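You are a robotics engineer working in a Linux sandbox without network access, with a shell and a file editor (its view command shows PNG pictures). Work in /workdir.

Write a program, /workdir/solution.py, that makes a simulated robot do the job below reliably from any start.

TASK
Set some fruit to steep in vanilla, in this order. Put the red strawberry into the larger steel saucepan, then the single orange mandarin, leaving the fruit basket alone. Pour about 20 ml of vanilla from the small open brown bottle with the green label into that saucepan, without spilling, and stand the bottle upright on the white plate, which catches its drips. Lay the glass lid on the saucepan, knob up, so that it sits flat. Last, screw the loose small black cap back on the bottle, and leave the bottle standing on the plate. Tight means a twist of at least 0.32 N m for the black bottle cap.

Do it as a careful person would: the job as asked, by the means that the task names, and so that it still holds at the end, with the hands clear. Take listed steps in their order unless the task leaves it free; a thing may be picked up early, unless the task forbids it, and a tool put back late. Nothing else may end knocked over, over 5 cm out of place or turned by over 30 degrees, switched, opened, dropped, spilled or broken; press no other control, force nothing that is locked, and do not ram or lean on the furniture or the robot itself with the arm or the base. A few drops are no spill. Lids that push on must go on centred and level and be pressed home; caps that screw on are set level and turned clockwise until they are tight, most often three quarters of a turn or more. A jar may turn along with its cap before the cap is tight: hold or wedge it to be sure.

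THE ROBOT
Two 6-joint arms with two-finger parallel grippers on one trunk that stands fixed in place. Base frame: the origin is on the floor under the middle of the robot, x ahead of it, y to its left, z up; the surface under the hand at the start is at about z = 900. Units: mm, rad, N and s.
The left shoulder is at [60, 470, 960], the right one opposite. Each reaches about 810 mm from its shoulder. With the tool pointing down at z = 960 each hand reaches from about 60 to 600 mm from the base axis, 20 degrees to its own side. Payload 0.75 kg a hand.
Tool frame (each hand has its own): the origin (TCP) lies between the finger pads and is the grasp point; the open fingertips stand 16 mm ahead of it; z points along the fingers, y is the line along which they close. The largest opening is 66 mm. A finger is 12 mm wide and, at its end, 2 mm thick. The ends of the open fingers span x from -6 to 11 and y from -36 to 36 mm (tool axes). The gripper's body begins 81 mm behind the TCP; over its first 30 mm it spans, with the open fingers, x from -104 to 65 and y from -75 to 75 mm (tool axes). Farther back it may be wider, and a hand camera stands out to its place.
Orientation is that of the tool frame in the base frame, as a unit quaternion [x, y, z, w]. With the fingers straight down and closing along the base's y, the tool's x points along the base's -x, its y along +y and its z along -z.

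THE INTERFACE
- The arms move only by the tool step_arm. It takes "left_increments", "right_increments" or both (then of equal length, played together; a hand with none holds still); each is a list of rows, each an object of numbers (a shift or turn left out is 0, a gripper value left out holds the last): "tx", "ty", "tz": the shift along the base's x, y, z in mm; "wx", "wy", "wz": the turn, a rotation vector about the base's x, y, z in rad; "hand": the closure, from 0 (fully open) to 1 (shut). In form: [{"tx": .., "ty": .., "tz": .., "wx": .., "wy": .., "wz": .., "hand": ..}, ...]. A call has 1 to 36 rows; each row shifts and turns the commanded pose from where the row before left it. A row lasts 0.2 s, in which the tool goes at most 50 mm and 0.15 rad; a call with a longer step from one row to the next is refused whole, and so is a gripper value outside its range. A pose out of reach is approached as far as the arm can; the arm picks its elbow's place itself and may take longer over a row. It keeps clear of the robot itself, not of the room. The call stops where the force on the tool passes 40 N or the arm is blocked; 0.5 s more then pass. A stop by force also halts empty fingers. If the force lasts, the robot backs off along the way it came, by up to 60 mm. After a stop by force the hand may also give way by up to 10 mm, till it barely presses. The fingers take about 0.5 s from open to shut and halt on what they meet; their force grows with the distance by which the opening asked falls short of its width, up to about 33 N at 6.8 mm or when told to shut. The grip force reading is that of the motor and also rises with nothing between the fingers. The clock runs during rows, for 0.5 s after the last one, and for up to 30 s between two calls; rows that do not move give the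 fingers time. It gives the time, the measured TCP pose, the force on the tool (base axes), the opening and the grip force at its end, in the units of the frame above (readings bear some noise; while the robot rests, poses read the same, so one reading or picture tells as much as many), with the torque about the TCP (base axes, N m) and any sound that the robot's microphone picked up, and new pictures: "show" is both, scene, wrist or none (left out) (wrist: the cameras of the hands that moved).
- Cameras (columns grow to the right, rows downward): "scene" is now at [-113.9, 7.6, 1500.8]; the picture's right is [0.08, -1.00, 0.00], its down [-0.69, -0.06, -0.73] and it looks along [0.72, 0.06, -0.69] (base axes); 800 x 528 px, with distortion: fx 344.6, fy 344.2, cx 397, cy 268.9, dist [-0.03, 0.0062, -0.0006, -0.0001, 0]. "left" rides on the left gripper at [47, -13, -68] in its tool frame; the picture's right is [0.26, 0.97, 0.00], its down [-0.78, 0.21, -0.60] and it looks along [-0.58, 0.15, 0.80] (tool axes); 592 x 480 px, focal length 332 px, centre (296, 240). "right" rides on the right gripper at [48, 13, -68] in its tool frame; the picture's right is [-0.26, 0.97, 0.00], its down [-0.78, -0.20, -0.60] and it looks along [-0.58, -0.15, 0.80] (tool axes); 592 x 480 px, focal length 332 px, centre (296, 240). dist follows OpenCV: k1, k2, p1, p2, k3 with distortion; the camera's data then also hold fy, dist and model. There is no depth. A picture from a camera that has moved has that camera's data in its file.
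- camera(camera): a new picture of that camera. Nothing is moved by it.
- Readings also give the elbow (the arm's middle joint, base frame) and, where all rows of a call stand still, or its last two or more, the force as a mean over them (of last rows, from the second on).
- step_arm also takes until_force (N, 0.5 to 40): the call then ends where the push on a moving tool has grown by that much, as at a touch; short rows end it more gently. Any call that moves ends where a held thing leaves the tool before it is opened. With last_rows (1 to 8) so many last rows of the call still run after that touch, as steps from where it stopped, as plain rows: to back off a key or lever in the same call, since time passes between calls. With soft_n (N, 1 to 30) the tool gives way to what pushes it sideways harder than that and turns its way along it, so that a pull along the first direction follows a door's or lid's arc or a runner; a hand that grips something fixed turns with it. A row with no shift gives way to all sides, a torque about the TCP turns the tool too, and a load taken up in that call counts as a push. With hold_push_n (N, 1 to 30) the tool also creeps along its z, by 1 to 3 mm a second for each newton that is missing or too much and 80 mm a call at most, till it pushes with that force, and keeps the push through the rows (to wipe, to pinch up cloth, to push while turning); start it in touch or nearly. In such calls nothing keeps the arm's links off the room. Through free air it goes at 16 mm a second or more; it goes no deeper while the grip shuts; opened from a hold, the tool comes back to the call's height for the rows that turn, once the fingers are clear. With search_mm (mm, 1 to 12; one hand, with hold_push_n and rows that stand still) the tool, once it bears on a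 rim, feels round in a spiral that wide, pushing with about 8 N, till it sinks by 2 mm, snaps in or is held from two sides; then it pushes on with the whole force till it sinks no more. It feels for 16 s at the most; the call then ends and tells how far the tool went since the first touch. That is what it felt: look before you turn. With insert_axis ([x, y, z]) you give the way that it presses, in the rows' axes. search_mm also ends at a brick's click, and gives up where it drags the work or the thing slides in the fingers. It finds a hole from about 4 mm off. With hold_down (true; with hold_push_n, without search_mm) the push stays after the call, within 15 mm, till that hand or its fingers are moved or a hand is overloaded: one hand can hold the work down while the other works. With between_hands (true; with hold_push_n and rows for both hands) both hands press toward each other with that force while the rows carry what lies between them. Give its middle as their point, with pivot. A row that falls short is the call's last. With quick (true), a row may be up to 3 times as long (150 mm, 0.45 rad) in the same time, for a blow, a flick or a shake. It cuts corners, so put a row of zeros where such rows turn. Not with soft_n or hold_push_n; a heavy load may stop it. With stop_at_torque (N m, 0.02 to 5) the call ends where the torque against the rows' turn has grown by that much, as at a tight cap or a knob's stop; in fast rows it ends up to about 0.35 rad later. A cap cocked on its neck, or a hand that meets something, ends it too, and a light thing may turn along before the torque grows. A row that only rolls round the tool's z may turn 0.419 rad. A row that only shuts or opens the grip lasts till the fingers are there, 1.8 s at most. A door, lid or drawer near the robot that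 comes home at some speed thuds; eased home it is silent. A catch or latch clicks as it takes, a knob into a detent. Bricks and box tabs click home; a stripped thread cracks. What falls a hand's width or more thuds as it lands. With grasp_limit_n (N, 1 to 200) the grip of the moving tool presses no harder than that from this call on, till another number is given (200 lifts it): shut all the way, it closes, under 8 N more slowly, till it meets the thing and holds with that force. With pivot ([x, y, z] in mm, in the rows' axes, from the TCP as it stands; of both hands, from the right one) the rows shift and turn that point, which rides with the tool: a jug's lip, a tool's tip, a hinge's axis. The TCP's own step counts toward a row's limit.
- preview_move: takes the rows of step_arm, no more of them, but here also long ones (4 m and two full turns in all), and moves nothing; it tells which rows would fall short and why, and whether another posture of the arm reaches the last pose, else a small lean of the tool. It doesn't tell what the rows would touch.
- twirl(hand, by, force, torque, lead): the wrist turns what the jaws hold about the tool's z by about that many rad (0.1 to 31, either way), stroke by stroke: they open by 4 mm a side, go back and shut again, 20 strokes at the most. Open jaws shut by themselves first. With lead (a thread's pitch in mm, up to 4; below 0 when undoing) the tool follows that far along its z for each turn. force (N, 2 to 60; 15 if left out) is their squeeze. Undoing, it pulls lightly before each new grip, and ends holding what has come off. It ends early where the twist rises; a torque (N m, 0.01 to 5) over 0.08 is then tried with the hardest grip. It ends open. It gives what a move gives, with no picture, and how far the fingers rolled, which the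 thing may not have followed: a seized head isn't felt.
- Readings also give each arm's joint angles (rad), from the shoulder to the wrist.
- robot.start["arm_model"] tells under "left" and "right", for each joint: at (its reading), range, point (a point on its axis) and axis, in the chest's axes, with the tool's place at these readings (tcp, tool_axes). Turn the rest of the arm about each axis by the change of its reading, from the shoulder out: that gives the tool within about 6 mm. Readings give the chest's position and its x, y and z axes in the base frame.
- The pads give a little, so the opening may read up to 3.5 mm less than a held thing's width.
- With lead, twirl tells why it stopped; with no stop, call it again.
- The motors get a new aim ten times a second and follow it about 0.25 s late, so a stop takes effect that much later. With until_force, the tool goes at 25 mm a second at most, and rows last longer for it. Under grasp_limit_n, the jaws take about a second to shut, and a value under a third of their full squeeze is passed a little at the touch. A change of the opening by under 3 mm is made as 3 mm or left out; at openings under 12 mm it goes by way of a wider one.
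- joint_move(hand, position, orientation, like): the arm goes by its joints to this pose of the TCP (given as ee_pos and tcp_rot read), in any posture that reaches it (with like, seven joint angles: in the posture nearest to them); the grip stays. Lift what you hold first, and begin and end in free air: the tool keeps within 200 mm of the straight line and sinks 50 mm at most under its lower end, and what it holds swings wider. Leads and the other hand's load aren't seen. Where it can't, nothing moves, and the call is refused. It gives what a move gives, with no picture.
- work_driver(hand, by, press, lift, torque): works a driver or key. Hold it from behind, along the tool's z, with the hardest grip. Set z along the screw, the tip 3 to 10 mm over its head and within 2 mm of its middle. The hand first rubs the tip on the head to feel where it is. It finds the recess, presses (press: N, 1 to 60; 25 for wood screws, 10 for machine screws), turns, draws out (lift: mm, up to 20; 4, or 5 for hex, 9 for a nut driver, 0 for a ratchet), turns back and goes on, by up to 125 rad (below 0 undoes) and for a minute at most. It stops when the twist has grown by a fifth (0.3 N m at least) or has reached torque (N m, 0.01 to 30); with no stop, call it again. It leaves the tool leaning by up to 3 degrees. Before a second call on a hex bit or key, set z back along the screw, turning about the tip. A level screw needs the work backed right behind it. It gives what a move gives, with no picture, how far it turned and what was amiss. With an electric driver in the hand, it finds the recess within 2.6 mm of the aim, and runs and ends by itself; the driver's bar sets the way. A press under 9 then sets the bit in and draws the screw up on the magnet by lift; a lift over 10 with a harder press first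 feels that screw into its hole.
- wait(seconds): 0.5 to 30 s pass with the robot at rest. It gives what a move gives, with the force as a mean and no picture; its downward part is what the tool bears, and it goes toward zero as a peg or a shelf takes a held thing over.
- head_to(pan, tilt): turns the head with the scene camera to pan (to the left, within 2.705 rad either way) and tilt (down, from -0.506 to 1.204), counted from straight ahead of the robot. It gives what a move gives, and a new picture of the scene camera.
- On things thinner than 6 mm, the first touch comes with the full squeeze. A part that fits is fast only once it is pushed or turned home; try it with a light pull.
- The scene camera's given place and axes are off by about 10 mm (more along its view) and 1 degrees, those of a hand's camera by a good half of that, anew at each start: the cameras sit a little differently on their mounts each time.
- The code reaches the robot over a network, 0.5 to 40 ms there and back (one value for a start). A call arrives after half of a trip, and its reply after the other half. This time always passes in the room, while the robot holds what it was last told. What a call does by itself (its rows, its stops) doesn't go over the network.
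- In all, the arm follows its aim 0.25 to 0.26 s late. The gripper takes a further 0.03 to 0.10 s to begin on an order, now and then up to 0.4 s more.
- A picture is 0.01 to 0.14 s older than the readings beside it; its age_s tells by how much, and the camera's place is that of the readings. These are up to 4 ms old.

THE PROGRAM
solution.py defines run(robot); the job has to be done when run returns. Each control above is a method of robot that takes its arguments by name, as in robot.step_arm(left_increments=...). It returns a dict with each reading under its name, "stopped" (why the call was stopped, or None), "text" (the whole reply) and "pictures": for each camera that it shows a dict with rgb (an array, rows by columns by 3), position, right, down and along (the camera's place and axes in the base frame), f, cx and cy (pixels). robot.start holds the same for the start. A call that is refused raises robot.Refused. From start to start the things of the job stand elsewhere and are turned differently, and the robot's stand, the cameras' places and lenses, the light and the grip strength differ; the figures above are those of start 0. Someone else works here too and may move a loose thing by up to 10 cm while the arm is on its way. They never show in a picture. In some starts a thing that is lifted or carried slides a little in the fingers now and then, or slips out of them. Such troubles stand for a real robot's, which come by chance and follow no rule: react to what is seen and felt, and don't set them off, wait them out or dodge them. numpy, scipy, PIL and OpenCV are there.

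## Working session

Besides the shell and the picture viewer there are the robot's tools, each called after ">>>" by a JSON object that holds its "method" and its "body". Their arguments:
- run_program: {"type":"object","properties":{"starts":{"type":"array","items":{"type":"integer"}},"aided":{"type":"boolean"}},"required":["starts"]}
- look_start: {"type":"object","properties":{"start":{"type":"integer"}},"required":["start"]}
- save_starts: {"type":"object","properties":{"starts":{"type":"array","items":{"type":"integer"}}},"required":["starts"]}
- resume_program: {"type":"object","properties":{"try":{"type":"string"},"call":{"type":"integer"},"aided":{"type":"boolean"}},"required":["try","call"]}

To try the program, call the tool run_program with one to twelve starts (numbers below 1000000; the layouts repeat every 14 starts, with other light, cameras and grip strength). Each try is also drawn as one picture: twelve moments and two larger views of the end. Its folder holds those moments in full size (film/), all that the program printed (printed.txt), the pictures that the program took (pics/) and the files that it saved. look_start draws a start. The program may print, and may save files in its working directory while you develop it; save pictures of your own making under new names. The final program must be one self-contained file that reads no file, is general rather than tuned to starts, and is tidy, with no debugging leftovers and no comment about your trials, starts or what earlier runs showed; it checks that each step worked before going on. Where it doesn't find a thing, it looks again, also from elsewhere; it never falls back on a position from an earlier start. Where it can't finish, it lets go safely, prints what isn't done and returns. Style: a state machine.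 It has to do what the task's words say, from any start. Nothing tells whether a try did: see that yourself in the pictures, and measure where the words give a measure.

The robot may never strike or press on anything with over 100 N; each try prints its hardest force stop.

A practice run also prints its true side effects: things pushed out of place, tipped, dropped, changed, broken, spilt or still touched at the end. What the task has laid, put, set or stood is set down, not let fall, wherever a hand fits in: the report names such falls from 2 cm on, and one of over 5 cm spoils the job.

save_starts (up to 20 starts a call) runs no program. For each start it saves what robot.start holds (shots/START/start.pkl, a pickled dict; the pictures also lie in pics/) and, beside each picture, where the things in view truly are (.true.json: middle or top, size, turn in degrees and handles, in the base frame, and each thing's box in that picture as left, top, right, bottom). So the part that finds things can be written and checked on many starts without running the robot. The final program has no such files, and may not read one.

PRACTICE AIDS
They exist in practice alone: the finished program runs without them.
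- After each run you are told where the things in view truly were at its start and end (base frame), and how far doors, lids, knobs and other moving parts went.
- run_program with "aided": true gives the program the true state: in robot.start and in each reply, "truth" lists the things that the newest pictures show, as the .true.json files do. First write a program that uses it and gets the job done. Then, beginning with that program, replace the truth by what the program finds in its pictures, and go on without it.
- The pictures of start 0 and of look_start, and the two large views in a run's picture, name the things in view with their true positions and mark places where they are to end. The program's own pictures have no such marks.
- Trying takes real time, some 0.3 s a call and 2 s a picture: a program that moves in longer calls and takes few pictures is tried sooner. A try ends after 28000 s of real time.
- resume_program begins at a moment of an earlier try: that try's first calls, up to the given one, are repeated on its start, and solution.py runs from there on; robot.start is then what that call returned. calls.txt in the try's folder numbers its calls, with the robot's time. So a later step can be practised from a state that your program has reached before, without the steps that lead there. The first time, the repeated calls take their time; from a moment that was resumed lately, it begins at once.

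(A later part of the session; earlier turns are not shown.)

```bash
cd /workdir/dev; cat parts/50_arms.py parts/55_plans.py parts/57_gauge.py
```

```text
# ----------------------------------------------------------------------------------------------
# The arms
# ----------------------------------------------------------------------------------------------

SAG = np.array([0.0, 0.011, 0.012, 0.0, 0.0, 0.0])
OFFSET_SPREAD = np.array([0.01, 0.008, 0.008, 0.04, 0.02, 0.03])
ROW_KEYS = ("tx", "ty", "tz", "wx", "wy", "wz")
MAX_ROWS = 36
JOINT_PACE = np.array([1500, 1500, 1200, 900, 900, 700])


def jacobian(hand, q):
    pose = forward(hand, q)
    return np.transpose([pose.step_to(forward(hand, q + 1e-5 * d)) / 1e-5 for d in np.eye(6)])


def dead_band(hand, q):
    """How far each joint's command must lead before the joint overcomes its friction."""
    reach = flat_distance(arm_chain(hand, q)[1], SHOULDER[hand])
    return np.array([0.002, 0.0075 + 0.000026 * reach, 0.0055, 0.002, 0.0025, 0.002])


def eased(count):
    """Shares of a move after each row, gentle at both ends."""
    t = np.arange(1, count + 1) / count
    return t - 0.7 * np.sin(2 * np.pi * t) / (2 * np.pi)


class Rig:
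    """The robot, its latest readings and the map that its cameras go by."""

    def __init__(self, robot):
        self.robot, self.readings, self.map = robot, dict(robot.start), None
        self.arms = {hand: Arm(self, hand) for hand in HANDS}

    def call(self, control, **arguments):
        try:
            reply = getattr(self.robot, control)(**arguments)
        except self.robot.Refused as refusal:
            raise Trouble(f"{control} was refused: {refusal}") from refusal
        self.readings.update(reply)
        return reply


class Arm:
    """One arm. Its poses are true ones: the readings corrected by what its camera has seen."""

    def __init__(self, rig, hand):
        self.rig, self.hand = rig, hand
        self.mount = NOMINAL_MOUNT[hand]
        self.offset = np.zeros(6)    # true joint angles less their readings
        self.rest = np.zeros(3)      # the position error that those offsets leave
        self.load = None             # the name of the thing held
        self.held = Pose()           # its pose in the tool frame
        self.wound = np.zeros(6)     # where each joint stands in its friction's dead band

    @property
    def joints(self):
        return read_joints(self.rig.readings, self.hand) + self.offset

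    @property
    def pose(self):
        return forward(self.hand, self.joints).shifted(self.rest)

    @property
    def opening(self):
        return self.rig.readings[self.hand + "_gripper_width"]

    def skin(self):
        """Points on the hand and on what it holds, in the tool frame."""
        points = hand_skin(self.hand, self.opening)
        return np.vstack([points, self.held.place(load_skin(self.load))]) if self.load else points

    def solve(self, pose):
        q = inverse(self.hand, pose.shifted(-self.rest), slack=1.0)
        if q is None:
            raise Trouble(f"the {self.hand} arm cannot reach {np.round(pose.p)}")
        return q

    def picture(self):
        reply = self.rig.call("camera", camera=self.hand)
        picture = Picture(reply["pictures"][self.hand], self.hand, self.opening)
        picture.pose = self.pose @ self.mount
        picture.mask_fingers(self.mount)
        return picture

    def look(self):
        """A picture whose pose, and the arm's with it, is corrected on the counter's speckles."""
        picture = self.picture()
        self.rig.map.locate(picture)
        if picture.located:
            self.believe(picture.pose @ self.mount.inverse())
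        return picture

    def believe(self, pose):
        weight = 1 / np.array([0.7, 0.7, 0.7, 0.001, 0.001, 0.001])
        for _ in range(2):
            J = jacobian(self.hand, self.joints) * weight[:, None]
            error = forward(self.hand, self.joints).step_to(pose) * weight
            self.offset = self.offset + np.linalg.solve(J.T @ J + np.diag(OFFSET_SPREAD**-2), J.T @ error)
        self.rest = pose.p - forward(self.hand, self.joints).p

    def rows_along(self, path):
        """Rows that lead the joints through the path, ahead by their friction."""
        previous, way = self.joints, np.zeros(6)
        aims = [previous + self.wound - SAG]
        for q in path:
            turning = (np.abs(q - previous) > 0.0004) & (np.sign(q - previous) != way)
            way = np.where(turning, np.sign(q - previous), way)
            jump = 0.85 * turning * (way * dead_band(self.hand, q) - self.wound)
            self.wound = self.wound + jump
            if len(aims) == 1 and abs(jump[1]) > 0.008:
                aims.append(previous + self.wound - SAG)
            aims.append(q + self.wound - SAG)
            previous = q
        poses = [forward(self.hand, aim - self.offset) for aim in aims]
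        rows = []
        for step in (a.step_to(b) for a, b in zip(poses, poses[1:])):
            parts = int(max(np.linalg.norm(step[:3]) / 49, np.linalg.norm(step[3:]) / 0.147)) + 1
            rows += [dict(zip(ROW_KEYS, map(float, step / parts)))] * parts
        return rows, way

    def play(self, path, still=1, **options):
        """Moves through the path of joint angles; returns why the move was stopped, or None."""
        first = self.joints
        rows, way = self.rows_along(path)
        rows += [{}] * still
        for begin in range(0, len(rows), MAX_ROWS):
            reply = self.rig.call("step_arm", **{self.hand + "_increments": rows[begin:begin + MAX_ROWS]},
                                  **options)
            if reply["stopped"]:
                self.wound = np.zeros(6)
                return reply["stopped"]
        band = dead_band(self.hand, self.joints)
        farthest_back = (np.vstack([first, path]) * way).min(0)
        freed = self.joints * way - farthest_back > 0.002
        self.wound = np.where(freed, way * band, np.clip(self.wound + path[-1] - self.joints, -band, band))
        return None

    def move(self, path, **options):
        stopped = self.play(path, **options)
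        if stopped:
            raise Trouble(f"the {self.hand} arm was stopped: {stopped}")

    def rows_for(self, goal, speed):
        step = self.pose.step_to(goal)
        return int(max(np.linalg.norm(step[:3]) / (0.2 * speed), np.linalg.norm(step[3:]) * 700 / speed)) + 1

    def arc_to(self, goal, speed, rise=0.0):
        """The joints' shortest way to the pose, with the shoulder raised by rise in its middle."""
        start, end = self.joints, self.solve(goal)
        count = max(self.rows_for(goal, speed), int((np.abs(end - start) * JOINT_PACE).max() / speed))
        shares = eased(count + int(rise * 2000 / speed))[:, None]
        bump = np.sqrt(np.abs(np.sin(np.pi * shares))) * rise * np.array([0, -1, 0, 0, 0, 0])
        return np.clip(start + shares * (end - start) + bump, JOINT_LOW - 0.15, JOINT_HIGH + 0.03)

    def swing(self, goal, speed=200):
        self.move(self.arc_to(goal, speed))

    def line_to(self, goal, speed):
        start = self.pose
        step = start.step_to(goal)
        return [self.solve(start.nudged(share * step)) for share in eased(self.rows_for(goal, speed))]

    def line(self, goal, speed=100):
        self.move(self.line_to(goal, speed))

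    def settle(self, goal, within=1.0, along=np.zeros(3), tries=5):
        """Creeps up to a near pose, leaving the smallest corrections to the wrist.

        An error in the direction along hardly counts.
        """
        weight = np.diag(1 / np.array([1, 1, 1, 0.012, 0.012, 0.012]))
        weight[:3, :3] -= 0.85 * np.outer(along, along)
        for _ in range(tries):
            error = weight @ self.pose.step_to(goal)
            if np.linalg.norm(error[:3]) < within and np.linalg.norm(error[3:]) < 1.5 * within:
                break
            J = weight @ jacobian(self.hand, self.joints)
            reluctance = np.array([100, 150, 60, 15, 15, 15.0])
            step = np.linalg.solve(J.T @ J + np.diag(reluctance**2), J.T @ error)
            step[np.abs(step) < 0.0008] = 0
            self.move([self.joints + step])
        note("settled", self, goal, _)

    def grip(self, opening, force=200, rows=3):
        """Opens or shuts the fingers; returns the opening at which they come to rest."""
        closure = float(np.clip(1 - opening / MAX_OPENING, 0, 1))
        self.rig.call("step_arm", **{self.hand + "_increments": [{"hand": closure}] + [{}] * rows},
                      grasp_limit_n=force)
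        return self.opening


# ----------------------------------------------------------------------------------------------
# Plans: how to stand at a thing, how to reach into the pan, how to pour, where to look from
# ----------------------------------------------------------------------------------------------

class Grip:
    """How a thing is held: pinched at this height over its underside, this far ahead of the TCP."""

    def __init__(self, height, depth, width, force, tilts):
        self.height, self.depth, self.width, self.force = height, depth, width, force
        self.tilts = np.radians(tilts)

    def hold(self, tilt):
        """The thing's pose in the tool frame."""
        axes = tool_axes(0, tilt)
        return Pose(self.height * UP - axes @ [3, 0, self.depth], axes).inverse()


GRIPS = {"strawberry": Grip(19, 6, 36, 5, (0, 12, 24, 36, 48)),
         "mandarin": Grip(24, 6, 60, 5, (0, 12, 24, 36, 48)),
         "bottle": Grip(56, 2, 47.5, 200, (70,)),
         "lid": Grip(KNOB_HEIGHT, 5, 38, 200, (0, 15, 30, 40, 48, 55, 60, 65, 70)),
         "cap": Grip(8, 10, 26, 12, (0, 4, 8))}
STANDOFF, LIFT = 55.0, 22.0


def leaned_out(hand, pose, most=0.3):
    """The pose, with the hand leaning outward as far as the arm needs to reach it."""
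    axis = np.cross(heading(bearing(hand, pose.p)), UP)
    for lean in np.arange(0, most + 0.01, 0.03):
        leaned = pose.turned(lean * axis, pose.p)
        wrist = leaned.p - HAND_LENGTH * leaned.R[:, 2]
        if np.linalg.norm(wrist - SHOULDER[hand]) < UPPER_ARM + FOREARM - 7:
            break
    return leaned


class Stance:
    """A tool pose at a thing, with the pose drawn back from it and the one lifted over it."""

    def __init__(self, hand, place, yaw, held):
        self.hand, self.place, self.yaw, self.held, self.cost = hand, place, yaw, held, 0.0
        self.down = Pose(place, rot_z(yaw)) @ held.inverse()

    @property
    def back(self):
        return leaned_out(self.hand, self.down.shifted(-STANDOFF * self.down.R[:, 2]))

    @property
    def up(self):
        return leaned_out(self.hand, self.down.shifted(LIFT * UP))

    def at(self, place, held=None):
        return Stance(self.hand, place, self.yaw, held or self.held)


def forearm_roll(hand, pose):
    return inverse(hand, pose, slack=1.0)[3]


def plan_stance(room, hand, name, place, held, like=0.0):
    """The best heading from which to take or put a thing held in this way, or None.

    The forearm's roll stays near like, so that the thing keeps level on its way.
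    """
    hand_points, options, best = hand_skin(hand, MAX_OPENING), [], None
    for turn in np.linspace(-3, 3, 41):
        stance = Stance(hand, place, bearing(hand, place) + turn, held)
        cost = strain(hand, stance.down)
        if cost is not None:
            stance.cost = cost + 0.1 * abs(turn) + 0.4 * abs(forearm_roll(hand, stance.down) - like)
            options.append(stance)
    for stance in sorted(options, key=lambda option: option.cost):
        if best is not None and stance.cost > best.cost:
            break
        back, points = stance.back, stance.down.place(hand_points)
        strains = strain(hand, back), strain(hand, stance.up)
        space = min(room.above_ground(points[hand_points[:, 2] < -60]) + 3,
                    room.clearance(np.vstack([points, back.place(hand_points)]), [name]))
        if None not in strains and space > 6 and room.above_ground(points) > 1:
            stance.cost += 0.3 * max(strains) + 0.08 * max(20 - space, 0)
            best = stance if best is None or stance.cost < best.cost else best
    return best


def plan_grasp(room, hand, name, like=0.0):
    """The best stance from which to take a thing where it stands, or None."""
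    best = None
    for tilt in GRIPS[name].tilts:
        if best is not None and best.cost < 1.5 * tilt:
            break
        stance = plan_stance(room, hand, name, room.places[name], GRIPS[name].hold(tilt), like)
        if stance is not None:
            stance.cost += 1.5 * tilt
            best = stance if best is None or stance.cost < best.cost else best
    return best


class Descent:
    """The tool poses that take a fruit down into the pan, and how far it still has to fall."""

    def __init__(self, poses, fall, cost):
        self.poses, self.fall, self.cost = poses, fall, cost


def plan_descent(room, hand, name, centre, margin=5.0):
    """The lowest place in the pan to which the hand gets a fruit whose centre it holds like this."""
    pan, radius = room.places["pan"], KINDS[name].columns[0][0]
    yaw, rim = bearing(hand, pan), pan[2] + PAN_HEIGHT
    hand_points = hand_skin(hand, min(GRIPS[name].width + 12, MAX_OPENING))
    hand_points = hand_points[hand_points[:, 2] > -130]
    spots = np.mgrid[-54:55:6, -42:43:14, 0:1].reshape(3, -1).T @ rot_z(yaw).T + at_height(pan, 0)
    spots = spots[flat_distance(spots, pan) < PAN_INSIDE - radius - margin]
    for other, place in room.places.items():
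        if other in ("strawberry", "mandarin") and other != name and room.in_pan(place):
            spots = spots[flat_distance(spots, place) > radius + KINDS[other].columns[0][0] - 4]
    resting = pan[2] + PAN_FLOOR + GRIPS[name].height
    tilts, lowest, options = np.radians(np.arange(0, 68, 3.0)), [], []
    for tilt in tilts:
        offsets = (hand_points - centre) @ tool_axes(yaw, tilt).T
        gap = PAN_INSIDE - flat_distance(spots[:, None] + offsets, pan)
        needed = rim + np.sqrt(np.clip(margin**2 - np.maximum(gap, 0) ** 2, 0, None)) - offsets[:, 2]
        lowest.append(np.maximum(np.where(gap < margin, needed, 0).max(1), resting + 3))
        options += [(z - resting + 0.04 * flat_distance(spot, pan), len(lowest) - 1, index)
                    for index, (spot, z) in enumerate(zip(spots, lowest[-1]))]

    def tool(level, index, z):
        axes = tool_axes(yaw, tilts[level])
        pose = Pose(at_height(spots[index], z) - axes @ centre, axes)
        span = np.linalg.norm(pose.p - HAND_LENGTH * axes[:, 2] - SHOULDER[hand])
        fits = span < UPPER_ARM + FOREARM - 5 and z >= lowest[level][index]
        return pose if fits and strain(hand, pose) is not None else None

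    for cost, level, index in sorted(options):
        z, poses = lowest[level][index], []
        for height in np.linspace(z, max(rim + radius + 22, z + 10), 6):
            steeper = range(level, len(tilts) if poses else level + 1)
            poses.append(next(filter(None, (tool(k, index, height) for k in steeper)), None))
            if poses[-1] is None:
                break
        else:
            return Descent(poses[::-1], z - resting, cost)
    return None


def bottle_tilt(tool, held):
    return angle_between(tool.R @ held.R[:, 2], UP)


def rolled(pose, angle):
    return Pose(pose.p, pose.R @ rot_z(angle))


class Pouring:
    """The tool pose over the pan with the bottle still upright, and the way that the wrist rolls."""

    def __init__(self, upright, way, last, cost):
        self.upright, self.way, self.last, self.cost = upright, way, last, cost

    def poses(self, first=0.0):
        return [rolled(self.upright, self.way * self.last * share) for share in np.linspace(first, 1, 6)]


def plan_pouring(room, hand, held, side):
    """Where the hand stands, turned to this side, so that a roll of the wrist alone pours."""
    pan, best = room.places["pan"], None
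    points = np.vstack([hand_skin(hand, GRIPS["bottle"].width), held.place(load_skin("bottle"))])
    mouth, yaw = held.place([0, 0, BOTTLE_HEIGHT]), bearing(hand, pan)
    fruit = [place for name, place in room.places.items() if name != "pan" and room.in_pan(place)]
    rolls = np.linspace(0, 2.0, 11)
    for tilt in np.radians([62, 70, 78]):
        for way in (-1, 1):
            tips = [bottle_tilt(Pose(R=tool_axes(0, tilt, way * roll)), held) for roll in rolls]
            pouring, last = np.interp(np.radians([86, 101]), tips, rolls)
            offsets = np.vstack([points @ tool_axes(0, tilt, way * roll).T for roll in np.linspace(0, last, 6)])
            for turn in side * np.array([0.28, 0.38, 0.5, 0.7, 0.9]):
                axes = tool_axes(yaw + turn, tilt, way * pouring)
                ahead = unit(at_height(axes @ held.R[:, 2], 0))
                for short, aside in ((0, 0), (20, 0), (20, 20), (20, -20), (0, 25), (0, -25), (38, 0)):
                    lip = pan - short * heading(yaw) + aside * heading(yaw + np.pi / 2)
                    landing = lip + 15 * ahead
                    tcp = at_height(lip - axes @ mouth, 0)
                    cost = (0.02 * max(flat_distance(lip, pan), flat_distance(landing, pan))
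                            + sum(0.01 * max(45 - flat_distance(landing, place), 0) for place in fruit))
                    if best is not None and cost > best.cost:
                        continue
                    swept = tcp + offsets @ rot_z(yaw + turn).T
                    over = flat_distance(swept, pan) < PAN_RIM + 15
                    tcp[2] = pan[2] + PAN_HEIGHT + 14 - swept[over, 2].min()
                    upright = Pose(tcp, tool_axes(yaw + turn, tilt))
                    strains = strain(hand, upright), strain(hand, rolled(upright, way * last))
                    if None in strains or abs(inverse(hand, upright)[5] + way * last) > 2.9:
                        continue
                    cost += max(strains) + 0.01 * (tcp[2] + (axes @ mouth)[2] - pan[2] - PAN_HEIGHT)
                    if best is None or cost < best.cost:
                        best = Pouring(upright, way, last, cost)
    return best


def vantage(hand, target, side=0.0):
    """A pose from which the hand's camera sees a place and a good way round it."""
    yaw, distance = bearing(hand, target) + side, flat_distance(target, SHOULDER[hand])
    return leaned_out(hand, polar_pose(hand, yaw, np.clip(distance - 90, 220, 600), 1085, 0), 0.9)


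def overhead(hand, target, short=45.0, side=0.0):
    """A pose with the hand rolled over, from which its camera looks steeply down on a place."""
    radius = min(flat_distance(target, SHOULDER[hand]) - short, 690)
    pose = polar_pose(hand, bearing(hand, target) + side, radius, 1165, 0.8, 2.9 * INWARD[hand])
    return leaned_out(hand, pose, 0.6)


def pan_floor_shown(pan, eye, points, blockers):
    """Which points of the pan's floor are hidden neither by its wall nor by the blocking points."""
    at_rim = points + (eye - points) * (PAN_HEIGHT - PAN_FLOOR) / (eye[2] - pan[2] - PAN_FLOOR)
    shown = (flat_distance(points, pan) < PAN_INSIDE - 8) & (flat_distance(at_rim, pan) < PAN_INSIDE - 3)
    nearest = cKDTree(unit(blockers - eye)).query(unit(points - eye), distance_upper_bound=0.1)[0]
    return shown & (nearest > 0.07)


def plan_watch(room, hand, pouring, pourer_skin):
    """The pose from which the idle hand sees most of the pan's floor, clear of the pouring hand."""
    pan, best = room.places["pan"], (0.0, None)
    floor = np.mgrid[-75:76:10, -75:76:10, 0:1].reshape(3, -1).T + pan + PAN_FLOOR * UP
    swept = cKDTree(np.vstack([pose.place(pourer_skin) for pose in pouring.poses()]))
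    blockers = np.vstack([pose.place(pourer_skin) for pose in pouring.poses(0.75)[::2]])
    for short in (70, 100, 130, 170):
        for side in (0, -0.1, 0.1, -0.2, 0.2):
            pose = overhead(hand, pan, short, side)
            if strain(hand, pose) is None or swept.query(pose.place(hand_skin(hand, MAX_OPENING)))[0].min() < 55:
                continue
            fingers = pose.place(hand_skin(hand, MAX_OPENING)[:2 * len(FINGER_SKIN)])
            eye = (pose @ NOMINAL_MOUNT[hand]).p
            share = pan_floor_shown(pan, eye, floor, np.vstack([blockers, fingers])).mean()
            best = max(best, (share, pose), key=lambda option: option[0])
    return best[1]
# ----------------------------------------------------------------------------------------------
# Measuring the vanilla by how much of the pan's floor it covers
# ----------------------------------------------------------------------------------------------

WANTED_ML = 20.0
ML_TO_COVER_FLOOR = 32.0      # vanilla spreads to a film of even depth
ML_PER_DEGREE = 5.0           # what the bottle gives for each degree of tilt once it runs
RUN_OFF_SECONDS = 2.5         # how long the flow takes to follow the tilt


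class Gauge:
    def __init__(self, dry, pan, blockers):
        """Takes a picture of the dry pan; later ones must be from the same pose."""
        self.view = pan[2] + PAN_FLOOR, pan[:2] - 80, (161, 161), 1.0
        rows, columns = np.indices((161, 161))
        points = np.stack([columns - 80.0, rows - 80.0, 0 * rows + PAN_FLOOR], -1) + pan
        self.shown = pan_floor_shown(pan, dry.pose.p, points, blockers) & dry.shows(dry.project(points))
        self.pose = dry.pose
        self.dry, fruit = self.flatten(dry)
        self.shown &= ~fruit

    def flatten(self, picture):
        picture.pose = self.pose
        r, g, b = cv2.split(cv2.GaussianBlur(picture.from_above(picture.rgb, *self.view).astype(np.float32),
                                             (0, 0), 0.8))
        fruit = ((r > 2.2 * b + 12) & (r > 60)).astype(np.uint8)
        fruit = cv2.morphologyEx(fruit, cv2.MORPH_CLOSE, np.ones((9, 9)))
        return g + b + 10, cv2.dilate(cv2.morphologyEx(fruit, cv2.MORPH_OPEN, np.ones((7, 7))), np.ones((9, 9))) > 0

    def covered(self, picture):
        """The share of the floor in view that has turned dark or shiny."""
        light, fruit = self.flatten(picture)
        change = (light / self.dry)[self.shown & ~fruit]
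        return np.mean((change < 0.68) | (change > 1.35))
```

```bash
cd /workdir/dev; cat parts/60_job.py devkit.py lib.py t8.py e5.py e7.py mont.py
```

```text
# ----------------------------------------------------------------------------------------------
# Skills: looking, travelling, taking and putting
# ----------------------------------------------------------------------------------------------

SAFE_HEIGHT = COUNTER + 100.0      # hands and loads travel above this, over the kitchen's clutter
LID_SEAT = PAN_HEIGHT - 8.0        # the height of the lid's underside over the pan's


class Worker:
    def __init__(self, robot):
        self.rig, self.room = Rig(robot), Room()
        self.arms = self.rig.arms

    # ---- looking

    def sight(self, name, pictures, within=140):
        """Looks for a thing near its last place, and notes where it is."""
        room, known = self.room, self.room.places.get(name)
        floors = [COUNTER]
        if name in ("strawberry", "mandarin", "bottle", "cap"):
            floors = [COUNTER + PLATE_FLOOR if name == "cap" else COUNTER] if known is None else [room.floor(known)]
        place = find(name, pictures, floors[0], known, within)
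        if place is not None and name not in ("pan", "plate", "lid") and room.floor(place) != place[2]:
            place = find(name, pictures, room.floor(place), place, 25)
        if place is not None:
            room.places[name] = place
        return place

    def look(self, arm):
        picture = arm.look()
        if arm.load in ("strawberry", "mandarin", "bottle", "cap"):
            return picture.hiding((arm.pose @ arm.held).place(load_skin(arm.load)))
        return picture

    def sweep(self, hands=HANDS, look=Arm.look, z=1130):
        """Pictures of the whole counter: a near row, and a far one with the hand rolled over."""
        pictures = []
        for hand in hands:
            arm, side = self.alone(hand), INWARD[hand]
            for pose in ([polar_pose(hand, side * yaw, 330, z, -0.1) for yaw in (0.25, 0.6, 0.95)]
                         + [polar_pose(hand, side * yaw, 600, z, 0.8, side * 2.95) for yaw in (0.9, 0.6, 0.3)]):
                arm.swing(pose)
                pictures.append(look(arm))
        return pictures

    def seek(self, name, hand=None):
        """Finds a thing anew: from near its last place, from beside that, then all over the counter."""
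        known = self.room.places[name]
        hand = hand or min((hand for hand in HANDS if not self.arms[hand].load),
                           key=lambda hand: flat_distance(known, SHOULDER[hand]))
        arm = self.alone(hand)
        views = [overhead(hand, known), overhead(hand, known, 100, 0.1)]
        if not self.room.in_pan(known) or name == "pan":
            views.insert(0, vantage(hand, known))
        for pose in views[:1] if arm.load else views:
            self.travel(arm, pose)
            if self.sight(name, [self.look(arm)]) is not None:
                return self.room.places[name]
        free = [hand for hand in HANDS if not self.arms[hand].load]
        if self.sight(name, self.sweep(free), within=2000) is None:
            raise Trouble(f"the {name} is nowhere to be seen")
        return self.room.places[name]

    def check_hold(self, arm):
        """Makes sure that the thing is still in the fingers, and sees how it sits there."""
        if abs(arm.opening - GRIPS[arm.load].width) > 9:
            raise Trouble(f"the {arm.load} has left the fingers")
        picture = arm.look()
        kind, riding = KINDS[arm.load], copy.copy(picture)
        riding.pose = arm.mount
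        turn = 0.0 if arm.load in ("strawberry", "mandarin") else 0.12
        held, support, visible = fit_outline([riding], kind.outline, arm.held, (6, 0.7, 6, turn / 8, turn, turn / 8),
                                             (8, 4, 2), kind.slack)
        note("hold", arm, picture, held, support, visible)
        if support > 0.5 and visible > 0.2:
            arm.held = held
        return picture

    # ---- moving

    def rest_pose(self, hand):
        return polar_pose(hand, 0.15 * INWARD[hand], 300, 1160, 0)

    def alone(self, hand):
        """The arm, once the other one has gone out of its way (if that holds nothing)."""
        other = self.arms[OTHER[hand]]
        if not other.load and np.linalg.norm(other.pose.p - self.rest_pose(other.hand).p) > 40:
            self.travel(other, self.rest_pose(other.hand))
        return self.arms[hand]

    def travel(self, arm, goal, speed=None):
        """Swings the arm to the pose in the lowest arc that clears everything."""
        speed = speed or (130 if arm.load else 220)
        points, other = arm.skin(), self.arms[OTHER[arm.hand]]
        other_hand = cKDTree(other.pose.place(other.skin()))

        def margins(pose):
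            placed = pose.place(points)
            space = min(self.room.clearance(placed, [arm.load]), other_hand.query(placed, distance_upper_bound=40)[0].min())
            return np.array([placed[:, 2].min(), space])

        if "plate" not in self.room.places:
            return arm.swing(goal, speed)
        ends = [(pose.p, margins(pose)) for pose in (arm.pose, goal)]
        for rise in (0, 0.07, 0.14, 0.24, 0.36, 0.5):
            for q in arm.arc_to(goal, 110, rise):
                pose = forward(arm.hand, q).shifted(arm.rest)
                needed = np.min([[SAFE_HEIGHT, 25]] + [margin + flat_distance(pose.p, end) * np.array([0.8, 0.15]) - [15, 3]
                                                       for end, margin in ends], 0)
                if np.any(margins(pose) < needed):
                    break
                if arm.load in ("bottle", "lid") and bottle_tilt(pose, arm.held) > 0.7:
                    break
            else:
                return arm.move(arm.arc_to(goal, speed, rise))
        raise Trouble(f"the {arm.hand} arm finds no free way")

    # ---- handling

    def take(self, name, stance, lift=True):
        """Takes a thing that has just been seen, following it if it stands a little elsewhere."""
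        arm, grip = self.alone(stance.hand), GRIPS[name]
        if arm.opening < MAX_OPENING - 1.5:
            arm.grip(MAX_OPENING)
        self.travel(arm, stance.back)
        place = self.sight(name, [arm.look()])
        if place is None or flat_distance(place, stance.place) > 12:
            raise Trouble(f"the {name} has moved")
        stance = stance.at(place)
        arm.line(leaned_out(arm.hand, stance.down.shifted(-32 * stance.down.R[:, 2])), 60)
        arm.settle(stance.down.shifted(-32 * stance.down.R[:, 2]), within=1.5, along=stance.down.R[:, 2])
        arm.line(stance.down, 45)
        place = self.sight(name, [arm.look()], within=25)
        if place is not None and flat_distance(place, stance.place) > 10:
            raise Trouble(f"the {name} has moved")
        stance = stance.at(stance.place if place is None else place)
        arm.settle(stance.down, within=1.6)
        width = arm.grip(0, grip.force, 7 if grip.force < 8 else 3)
        note("took", arm, name, stance, place)
        if abs(width - grip.width) > (9 if name == "strawberry" else 5):
            raise Trouble(f"the fingers missed the {name}")
        seen = arm.pose.inverse() @ Pose(stance.place, rot_z(stance.yaw))
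        arm.load, arm.held = name, Pose(seen.p - [0, seen.place(grip.height * UP)[1], 0], seen.R)
        if lift:
            arm.line(stance.up, 50)
            self.check_hold(arm)
        return stance

    def lower(self, arm, stance, press=1.5):
        """Sets the load down at the stance's place and keeps hold of it."""
        self.travel(arm, stance.up)
        self.check_hold(arm)
        stance = stance.at(stance.place, arm.held)
        near = leaned_out(arm.hand, stance.down.shifted(8 * UP))
        arm.line(near, 40)
        arm.settle(near, within=1.2, along=UP)
        arm.line(stance.down.shifted(-press * UP), 20)
        self.room.places[arm.load] = (arm.pose @ arm.held).p * [1, 1, 0] + stance.place[2] * UP
        note("lowered", arm, stance)
        return stance

    def let_go(self, arm):
        """Opens the fingers and draws them back."""
        arm.load = None
        arm.grip(MAX_OPENING)
        arm.line(leaned_out(arm.hand, arm.pose.shifted(-STANDOFF * arm.pose.R[:, 2]), 0.5), 70)

    def put(self, arm, stance):
        name = arm.load
        self.lower(arm, stance)
        self.let_go(arm)
        place = self.sight(name, [arm.look()], within=30)
        if place is None:
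            place = self.seek(name)
        if flat_distance(place, stance.place) > 30:
            raise Trouble(f"the {name} did not stay where it was put")

    def hand_over(self, name, taker, like=0.0):
        """Has the other arm stand a thing where the taker reaches it."""
        giver, room = OTHER[taker], self.room
        grasp = plan_grasp(room, giver, name)
        options = []
        for spot in room.free_spots(name) if grasp else ():
            there = Room()
            there.places = {**room.places, name: spot}
            if flat_distance(spot, SHOULDER[taker]) > flat_distance(grasp.place, SHOULDER[taker]) - 20:
                continue
            if name == "bottle" and room.on_plate(spot):
                continue
            stance = plan_stance(room, giver, name, spot, grasp.held, forearm_roll(giver, grasp.down))
            if stance is None and name != "bottle":
                stance = plan_grasp(there, giver, name)
                if stance is not None:
                    again = plan_stance(room, giver, name, grasp.place, stance.held)
                    grasp, stance = (again, stance) if again else (grasp, None)
            onward = stance and plan_grasp(there, taker, name, like)
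            if onward:
                options.append((stance.cost + onward.cost + 0.1 * len(options), grasp, stance))
            if len(options) > 5:
                break
        if not options:
            raise Trouble(f"the {name} is out of reach")
        _, grasp, stance = min(options, key=lambda option: option[0])
        self.take(name, grasp)
        self.put(self.arms[giver], stance)
import pickle, os, time
np.set_printoptions(precision=2,suppress=True,linewidth=200)
class Spy:
    def __init__(s,robot): s.robot=robot;s.start=robot.start;s.Refused=robot.Refused;s.truth={};s.n=0;s.note(robot.start);s.notes=[]
    def note(s,r):
        for t in r.get('truth',[]) or []: s.truth[t['name']]=t
    def __getattr__(s,name):
        def f(**k):
            t0=time.time();r=getattr(s.robot,name)(**k);s.notes.append((name,time.time()-t0,r.get('time')));s.note(r);s.n+=1;s.last=r
            if r.get('stopped'): print('  [%d] STOP %s'%(s.n,r['stopped']))
            for l in r['text'].split('\n'):
                if 'sound' in l or 'heard' in l: print('  [%d] %s'%(s.n,l))
            return r
        return f
KEEP=[]
def keep(tag,*x): KEEP.append((tag,)+x);return x[0]
def dump(rig=None):
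    for k in KEEP:
        for p in k:
            if isinstance(p,Picture): p.grey=None;p.tones={}
    pickle.dump([tuple({**x.__dict__,'pose':(x.pose.p,x.pose.R),'clear':np.packbits(x.clear)} if isinstance(x,Picture) else (x.p,x.R) if isinstance(x,Pose) else x for x in k) for k in KEEP],open('keep.pkl','wb'))
def park(arm): arm.swing(polar_pose(arm.hand,-INWARD[arm.hand]*0.1,230,1180,0),200)
def startup(rig):
    P=[]
    for h,arm in rig.arms.items():
        s=INWARD[h];arm.swing(polar_pose(h,s*0.35,380,1220,1.25),200);pics=[]
        for o in (66,46,26):
            arm.grip(o);pics.append(arm.picture())
        for p in pics: p.clear[:]=True
        arm.mount=calibrate_mount(h,pics);arm.grip(66);park(arm)
    for h,arm in rig.arms.items():
        s=INWARD[h]
        for yaw in (0.25,0.6,0.95): arm.swing(polar_pose(h,s*yaw,330,1130,-0.1),200);P.append(arm.picture())
        for yaw in (0.9,0.6,0.3): arm.swing(polar_pose(h,s*yaw,600,1130,0.8,s*2.95),200);P.append(arm.picture())
        park(arm)
    rig.map=CounterMap(P)
    for arm in rig.arms.values():
        arm.swing(polar_pose(arm.hand,INWARD[arm.hand]*0.4,330,1130,0),200);arm.look()
    return P
def circ(pics,c,r,z,pol=-1,free=[0,1],reach=(10,4,2.5)):
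    x=np.array([c[0],c[1],z,r],float);a=np.linspace(0,2*np.pi,120,endpoint=False);D=np.c_[np.cos(a),np.sin(a),0*a]
    for re in reach:
        obs=[]
        for p in pics:
            uv=p.project(x[:3]+x[3]*D);t=unit(np.roll(uv,-1,0)-np.roll(uv,1,0));n=t[:,::-1]*[1,-1]
            n*=np.sign(((uv-uv.mean(0))*n).sum(1))[:,None]
            off,sl=strongest_edges(pol*cv2.GaussianBlur(p.grey,(0,0),0.6),uv,n,re)
            ok=p.shows(uv,10)&(sl>8)
            if ok.sum()>20: obs.append((p,D[ok],(uv+off[:,None]*n)[ok],n[ok]))
        def f(y):
            xx=x.copy();xx[free]=y
            return np.concatenate([((p.project(xx[:3]+xx[3]*d)-q)*n).sum(1) for p,d,q,n in obs])
        x[free]=least_squares(f,x[free],loss='cauchy',f_scale=re/6).x
    return x[:3]
def tomap(spy,P):
    T=spy.truth;pan=T['saucepan'];src=np.array([T['side plate']['centre'][:2],(np.array(pan['centre'])-83*heading(np.radians(pan['yaw'])))[:2],T['saucepan lid']['centre'][:2]])
    dst=np.array([circ(P,c,r,z)[:2] for c,r,z in zip(src,(100,89.2,89.9),(920.4,992.7,910.7))])
    a=src@[1,1j];b=dst@[1,1j];k=np.vdot(a-a.mean(),b-b.mean())/np.vdot(a-a.mean(),a-a.mean())
    def f(name):
        c=spy.truth[name]['centre'];w=(c[0]+1j*c[1]-a.mean())*k+b.mean();return np.array([w.real,w.imag,c[2]])
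    return f,dst
def aim_camera(arm,eye,target,roll=0.0):
    "tool pose with the camera at eye looking at target"
    d=unit(np.array(target,float)-eye);R=tool_axes(np.arctan2(d[1],d[0]),0,roll);a=R@arm.mount.R[:,2]
    yaw=np.arctan2(d[1],d[0]);best=least_squares(lambda x:tool_axes(x[0],x[1],roll)@arm.mount.R[:,2]-d,[yaw,0.5]).x
    R=tool_axes(*best,roll);return Pose(eye-R@arm.mount.p,R)
def run(robot):
    spy=Spy(robot);rig=Rig(spy)
    try: body(rig,spy)
    finally:
        dump();open('timing.txt','w').write(''.join('%s %.1f %s\n'%n for n in spy.notes));print('real %.0f s'%sum(n[1] for n in spy.notes))
import glob,pickle,time,os
_src=''.join(open(f).read() for f in sorted(glob.glob('/workdir/dev/parts/*.py')))
open('/tmp/_lib.py','w').write(_src)
exec(compile(_src,'/tmp/_lib.py','exec'))
np.set_printoptions(precision=2,suppress=True,linewidth=200)
def save(rgb,path='/tmp/a.png'): cv2.imwrite(path,np.ascontiguousarray(rgb[...,::-1]))
def tile(ims,cols,scale=1.0):
    ims=list(ims)
    while len(ims)%cols: ims.append(np.zeros_like(ims[0]))
    im=np.vstack([np.hstack(ims[k:k+cols]) for k in range(0,len(ims),cols)])
    return cv2.resize(im,None,fx=scale,fy=scale,interpolation=cv2.INTER_AREA if scale<1 else cv2.INTER_CUBIC)
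def loadkeep(path):
    out=[]
    for k in pickle.load(open(path,'rb')):
        row=[]
        for x in k:
            if isinstance(x,dict) and 'rgb' in x and 'pose' in x:
                p=Picture.__new__(Picture);p.__dict__.update(x);p.pose=Pose(*x['pose']);p.tones={};p.grey=cv2.cvtColor(p.rgb,cv2.COLOR_RGB2GRAY).astype(np.float32);p.clear=np.unpackbits(x['clear'])[:p.grey.size].reshape(p.grey.shape)>0;x=p
            elif isinstance(x,tuple) and len(x)==2 and getattr(x[1],'shape',0)==(3,3): x=Pose(*x)
            row.append(x)
        out.append(row)
    return out
TN={'pan':'saucepan','plate':'side plate','lid':'saucepan lid','strawberry':'strawberry','mandarin':'mandarin','bottle':'vanilla extract bottle','cap':'black bottle cap'}
def overlay(p,outline,pose,r,size=260,z=25,img=None,gamma=0.7):
    c=pose.place([0,0,z]);uv=p.project(c);k=size/2/(r*p.f/max(p.pose.local(c)[2],30))
    M=np.array([[k,0,size/2-k*uv[0]],[0,k,size/2-k*uv[1]]])
    im=cv2.warpAffine(p.rgb if img is None else img,M,(size,size),flags=cv2.INTER_CUBIC);im=(255*(im/255.)**gamma).astype(np.uint8)
    for n,pts,_,_ in outline(pose.local(p.pose.p)):
        for q in p.project(pose.place(pts))*k+M[:,2]:
            if np.all(np.abs(q)<2000): cv2.circle(im,tuple(int(round(v)) for v in q),1,(255,0,255),-1)
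    return im
def tonergb(p,n): return np.repeat(np.clip(tone(p,n)*100+60,0,255).astype(np.uint8)[...,None],3,2)
from lib import *
LAY="""0:(351,-232)|(610,30)|(563,234)|(431,-210)|(395,-10)|(395,-62)|(401,246); 1:(339,-162)|(631,138)|(580,300)|(408,-121)|(373,76)|(321,80)|(399,334); 2:(374,39)|(610,230)|(556,432)|(485,-83)|(395,190)|(395,138)|(420,400); 3:(320,-243)|(610,30)|(566,181)|(500,-159)|(395,-10)|(395,-62)|(371,237); 4:(427,-158)|(610,30)|(580,200)|(509,-198)|(395,-10)|(395,-62)|(441,251); 5:(297,-224)|(610,30)|(563,228)|(460,-255)|(373,-12)|(425,-8)|(383,231); 6:(356,-222)|(610,80)|(555,316)|(525,-216)|(360,42)|(358,94)|(387,278); 7:(329,-232)|(615,16)|(556,245)|(470,-316)|(377,-18)|(325,-15)|(400,228); 8:(424,-285)|(610,-20)|(569,125)|(541,-335)|(373,-114)|(422,-98)|(390,205); 9:(294,-306)|(610,-20)|(563,222)|(545,-209)|(395,-60)|(395,-112)|(362,186); 10:(452,-222)|(610,30)|(560,188)|(529,-199)|(395,-10)|(395,-62)|(365,228); 11:(315,-209)|(609,91)|(568,267)|(443,-152)|(374,5)|(322,4)|(403,299); 12:(412,-211)|(610,30)|(551,203)|(480,-210)|(371,-1)|(367,51)|(376,243); 13:(369,-250)|(610,80)|(569,277)|(414,-123)|(393,65)|(341,60)|(414,305)"""
def rooms():
    for l in LAY.split('; '):
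        k,v=l.split(':');r=Room()
        for n,p in zip(('strawberry','pan','mandarin','bottle','plate','cap','lid'),v.split('|')): r.places[n]=np.array([*eval(p),906 if n=='cap' else 900.])
        yield int(k),r
def tl(p): return round(np.degrees(angle_between(p.R[:,2],-UP)))
if __name__=='__main__':
  for k,r in rooms():
    t=time.time();out=[]
    for n in GRIPS:
        o=n[:3]
        for h in HANDS:
            s=plan_grasp(r,h,n)
            if s: o+=' %s%d/%.1f'%(h[0],tl(s.down),s.cost)
        out.append(o)
    t1=time.time()
    for n in ('strawberry','mandarin'):
        for h in HANDS:
            d=plan_descent(r,h,n,np.array([3,0,6.]))
            out.append('%s%s %s'%(n[0],h[0],d and '%.0f@%d'%(d.fall,tl(d.poses[-1]))))
    t2=time.time()
    for h in HANDS:
        p=plan_pouring(r,h,GRIPS['bottle'].hold(np.radians(70)));out.append('P%s %s'%(h[0],p and '%.1f z%.0f t%d w%d'%(p.cost,p.upright.p[2],tl(p.upright),p.way)))
    print(k,'|'.join(out),'%.1f %.1f %.1f'%(t1-t,t2-t1,time.time()-t2))
STOP=88
def body(rig,spy):
    P=startup(rig);where,(plate,pan,lid)=tomap(spy,P)
    R,L=rig.arms['right'],rig.arms['left']
    rb=bearing('right',pan)
    bottle=at_height(where('vanilla extract bottle'),900)
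    yaw=bearing('right',bottle)-0.4;G=Pose(bottle+[0,0,50],tool_axes(yaw,np.radians(60)))
    pre=G.shifted(-70*G.R[:,2]+[0,0,10])
    R.swing(pre.shifted([0,0,100]));R.look();R.line(pre);R.look();R.settle(pre)
    R.line(G,50);R.look()
    R.grip(0);R.look()
    held=R.pose.inverse()@Pose(bottle)
    R.line(G.shifted([0,0,150]),50);R.look()
    mouth=at_height(pan,1070)-25*heading(rb)
    def pourpose(psi):
        Rt=tool_axes(rb-0.35,np.radians(72),-psi);R0=tool_axes(rb-0.35,np.radians(72),-1.6)
        return Pose(mouth-R0@held.place([0,0,123.5]),Rt)
    tilt=lambda:np.degrees(angle_between((R.pose@held).R[:,2],UP))
    if STOP:
        R.swing(pourpose(0).shifted([0,0,30]),80);R.line(pourpose(1.0),60);R.settle(pourpose(1.0))
        L.swing(polar_pose('left',bearing('left',pan),600,1170,0.9,-2.95));keep('obs',L.look(),pan)
        while tilt()<STOP:
            R.play([R.joints-[0,0,0,0,0,0.02 if tilt()>77 else 0.06]],still=5)
            if tilt()>77:
                keep('pour',L.picture(),tilt(),rig.readings['time']);rig.call('wait',seconds=2);keep('pour',L.picture(),tilt(),rig.readings['time'])
        print(tilt(),spy.truth['vanilla extract bottle']['tilt'],spy.truth['saucepan'])
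        for k in range(3): rig.call('wait',seconds=3);keep('pour',L.picture(),tilt(),rig.readings['time'])
        R.play([R.joints+[0,0,0,0,0,0.1*k] for k in range(1,6)])
        for k in range(3): rig.call('wait',seconds=3);keep('after',L.picture(),tilt(),rig.readings['time'])
        park(L);R.swing(pourpose(0).shifted([0,0,30]),80)
    mouth=np.array([520,-330,1000.]);rb=bearing('right',mouth)-0.1
    R.swing(pourpose(0).shifted([0,0,100]),80);R.line(pourpose(1.0),60)
    R.play([R.joints-[0,0,0,0,0,0.06*k] for k in range(1,28)]);rig.call('wait',seconds=15);print(tilt())
def body(rig,spy):
    cmd={h:Pose(spy.start[h+'_ee_pos'],Rotation.from_quat(spy.start[h+'_tcp_rot']).as_matrix()) for h in HANDS}
    qc={h:inverse(h,cmd[h]) for h in HANDS};log=[]
    def go(q,n,still=1):
        rows={h:[] for h in HANDS}
        for h in HANDS:
            qq=q*([1,1,1,1,1,1] if h=='right' else np.array([-1,1,1,-1,1,-1]))
            for s in eased(n):
                p=forward(h,qc[h]+s*(qq-qc[h]));rows[h].append(dict(zip(ROW_KEYS,map(float,cmd[h].step_to(p)))));cmd[h]=p
            qc[h]=qq;rows[h]+=[{}]*still
        r=rig.call('step_arm',left_increments=rows['left'],right_increments=rows['right'])
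        log.append({h:(qc[h].copy(),read_joints(r,h)) for h in HANDS})
    for r,z,t,dy in ((300,1100,0,0),(430,1040,0,0),(510,1050,0,0),(690,1080,0.9,0),(450,1060,1.05,0.5)):
        p=polar_pose('right',0.3,r,z,t);p=Pose(p.p,rot_z(-dy)@p.R);q=inverse('right',p);go(q,30)
        amp=np.array([.0015,.005,.003,.002,.002,.002])
        for k in list(range(1,7))+list(range(5,-8,-1))+list(range(-6,7)): go(q+k*amp,1)
    pickle.dump(log,open('band.pkl','wb'))
import sys
from PIL import Image, ImageDraw
def mont(paths,out,cols=3,scale=1.0,crop=None):
    ims=[Image.open(p).convert('RGB') for p in paths]
    if crop: ims=[i.crop(crop) for i in ims]
    ims=[i.resize((int(i.width*scale),int(i.height*scale)),Image.LANCZOS) for i in ims]
    w=max(i.width for i in ims);h=max(i.height for i in ims)
    rows=(len(ims)+cols-1)//cols
    W=Image.new('RGB',(w*cols,h*rows))
    for k,i in enumerate(ims):
        ImageDraw.Draw(i).text((3,3),paths[k].split('/')[-1],fill=(255,255,0))
        W.paste(i,((k%cols)*w,(k//cols)*h))
    W.save(out)
if __name__=='__main__':
    import argparse,glob
    a=argparse.ArgumentParser();a.add_argument('d');a.add_argument('n',nargs='+');a.add_argument('-c',type=int,default=3);a.add_argument('-s',type=float,default=1);a.add_argument('-o',default='/tmp/m.png');a.add_argument('--crop',type=int,nargs=4)
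    a=a.parse_args()
    ps=[]
    for n in a.n: ps+=sorted(glob.glob(f'{a.d}/{n}*.png'))
    mont(ps,a.o,a.c,a.s,a.crop)
```

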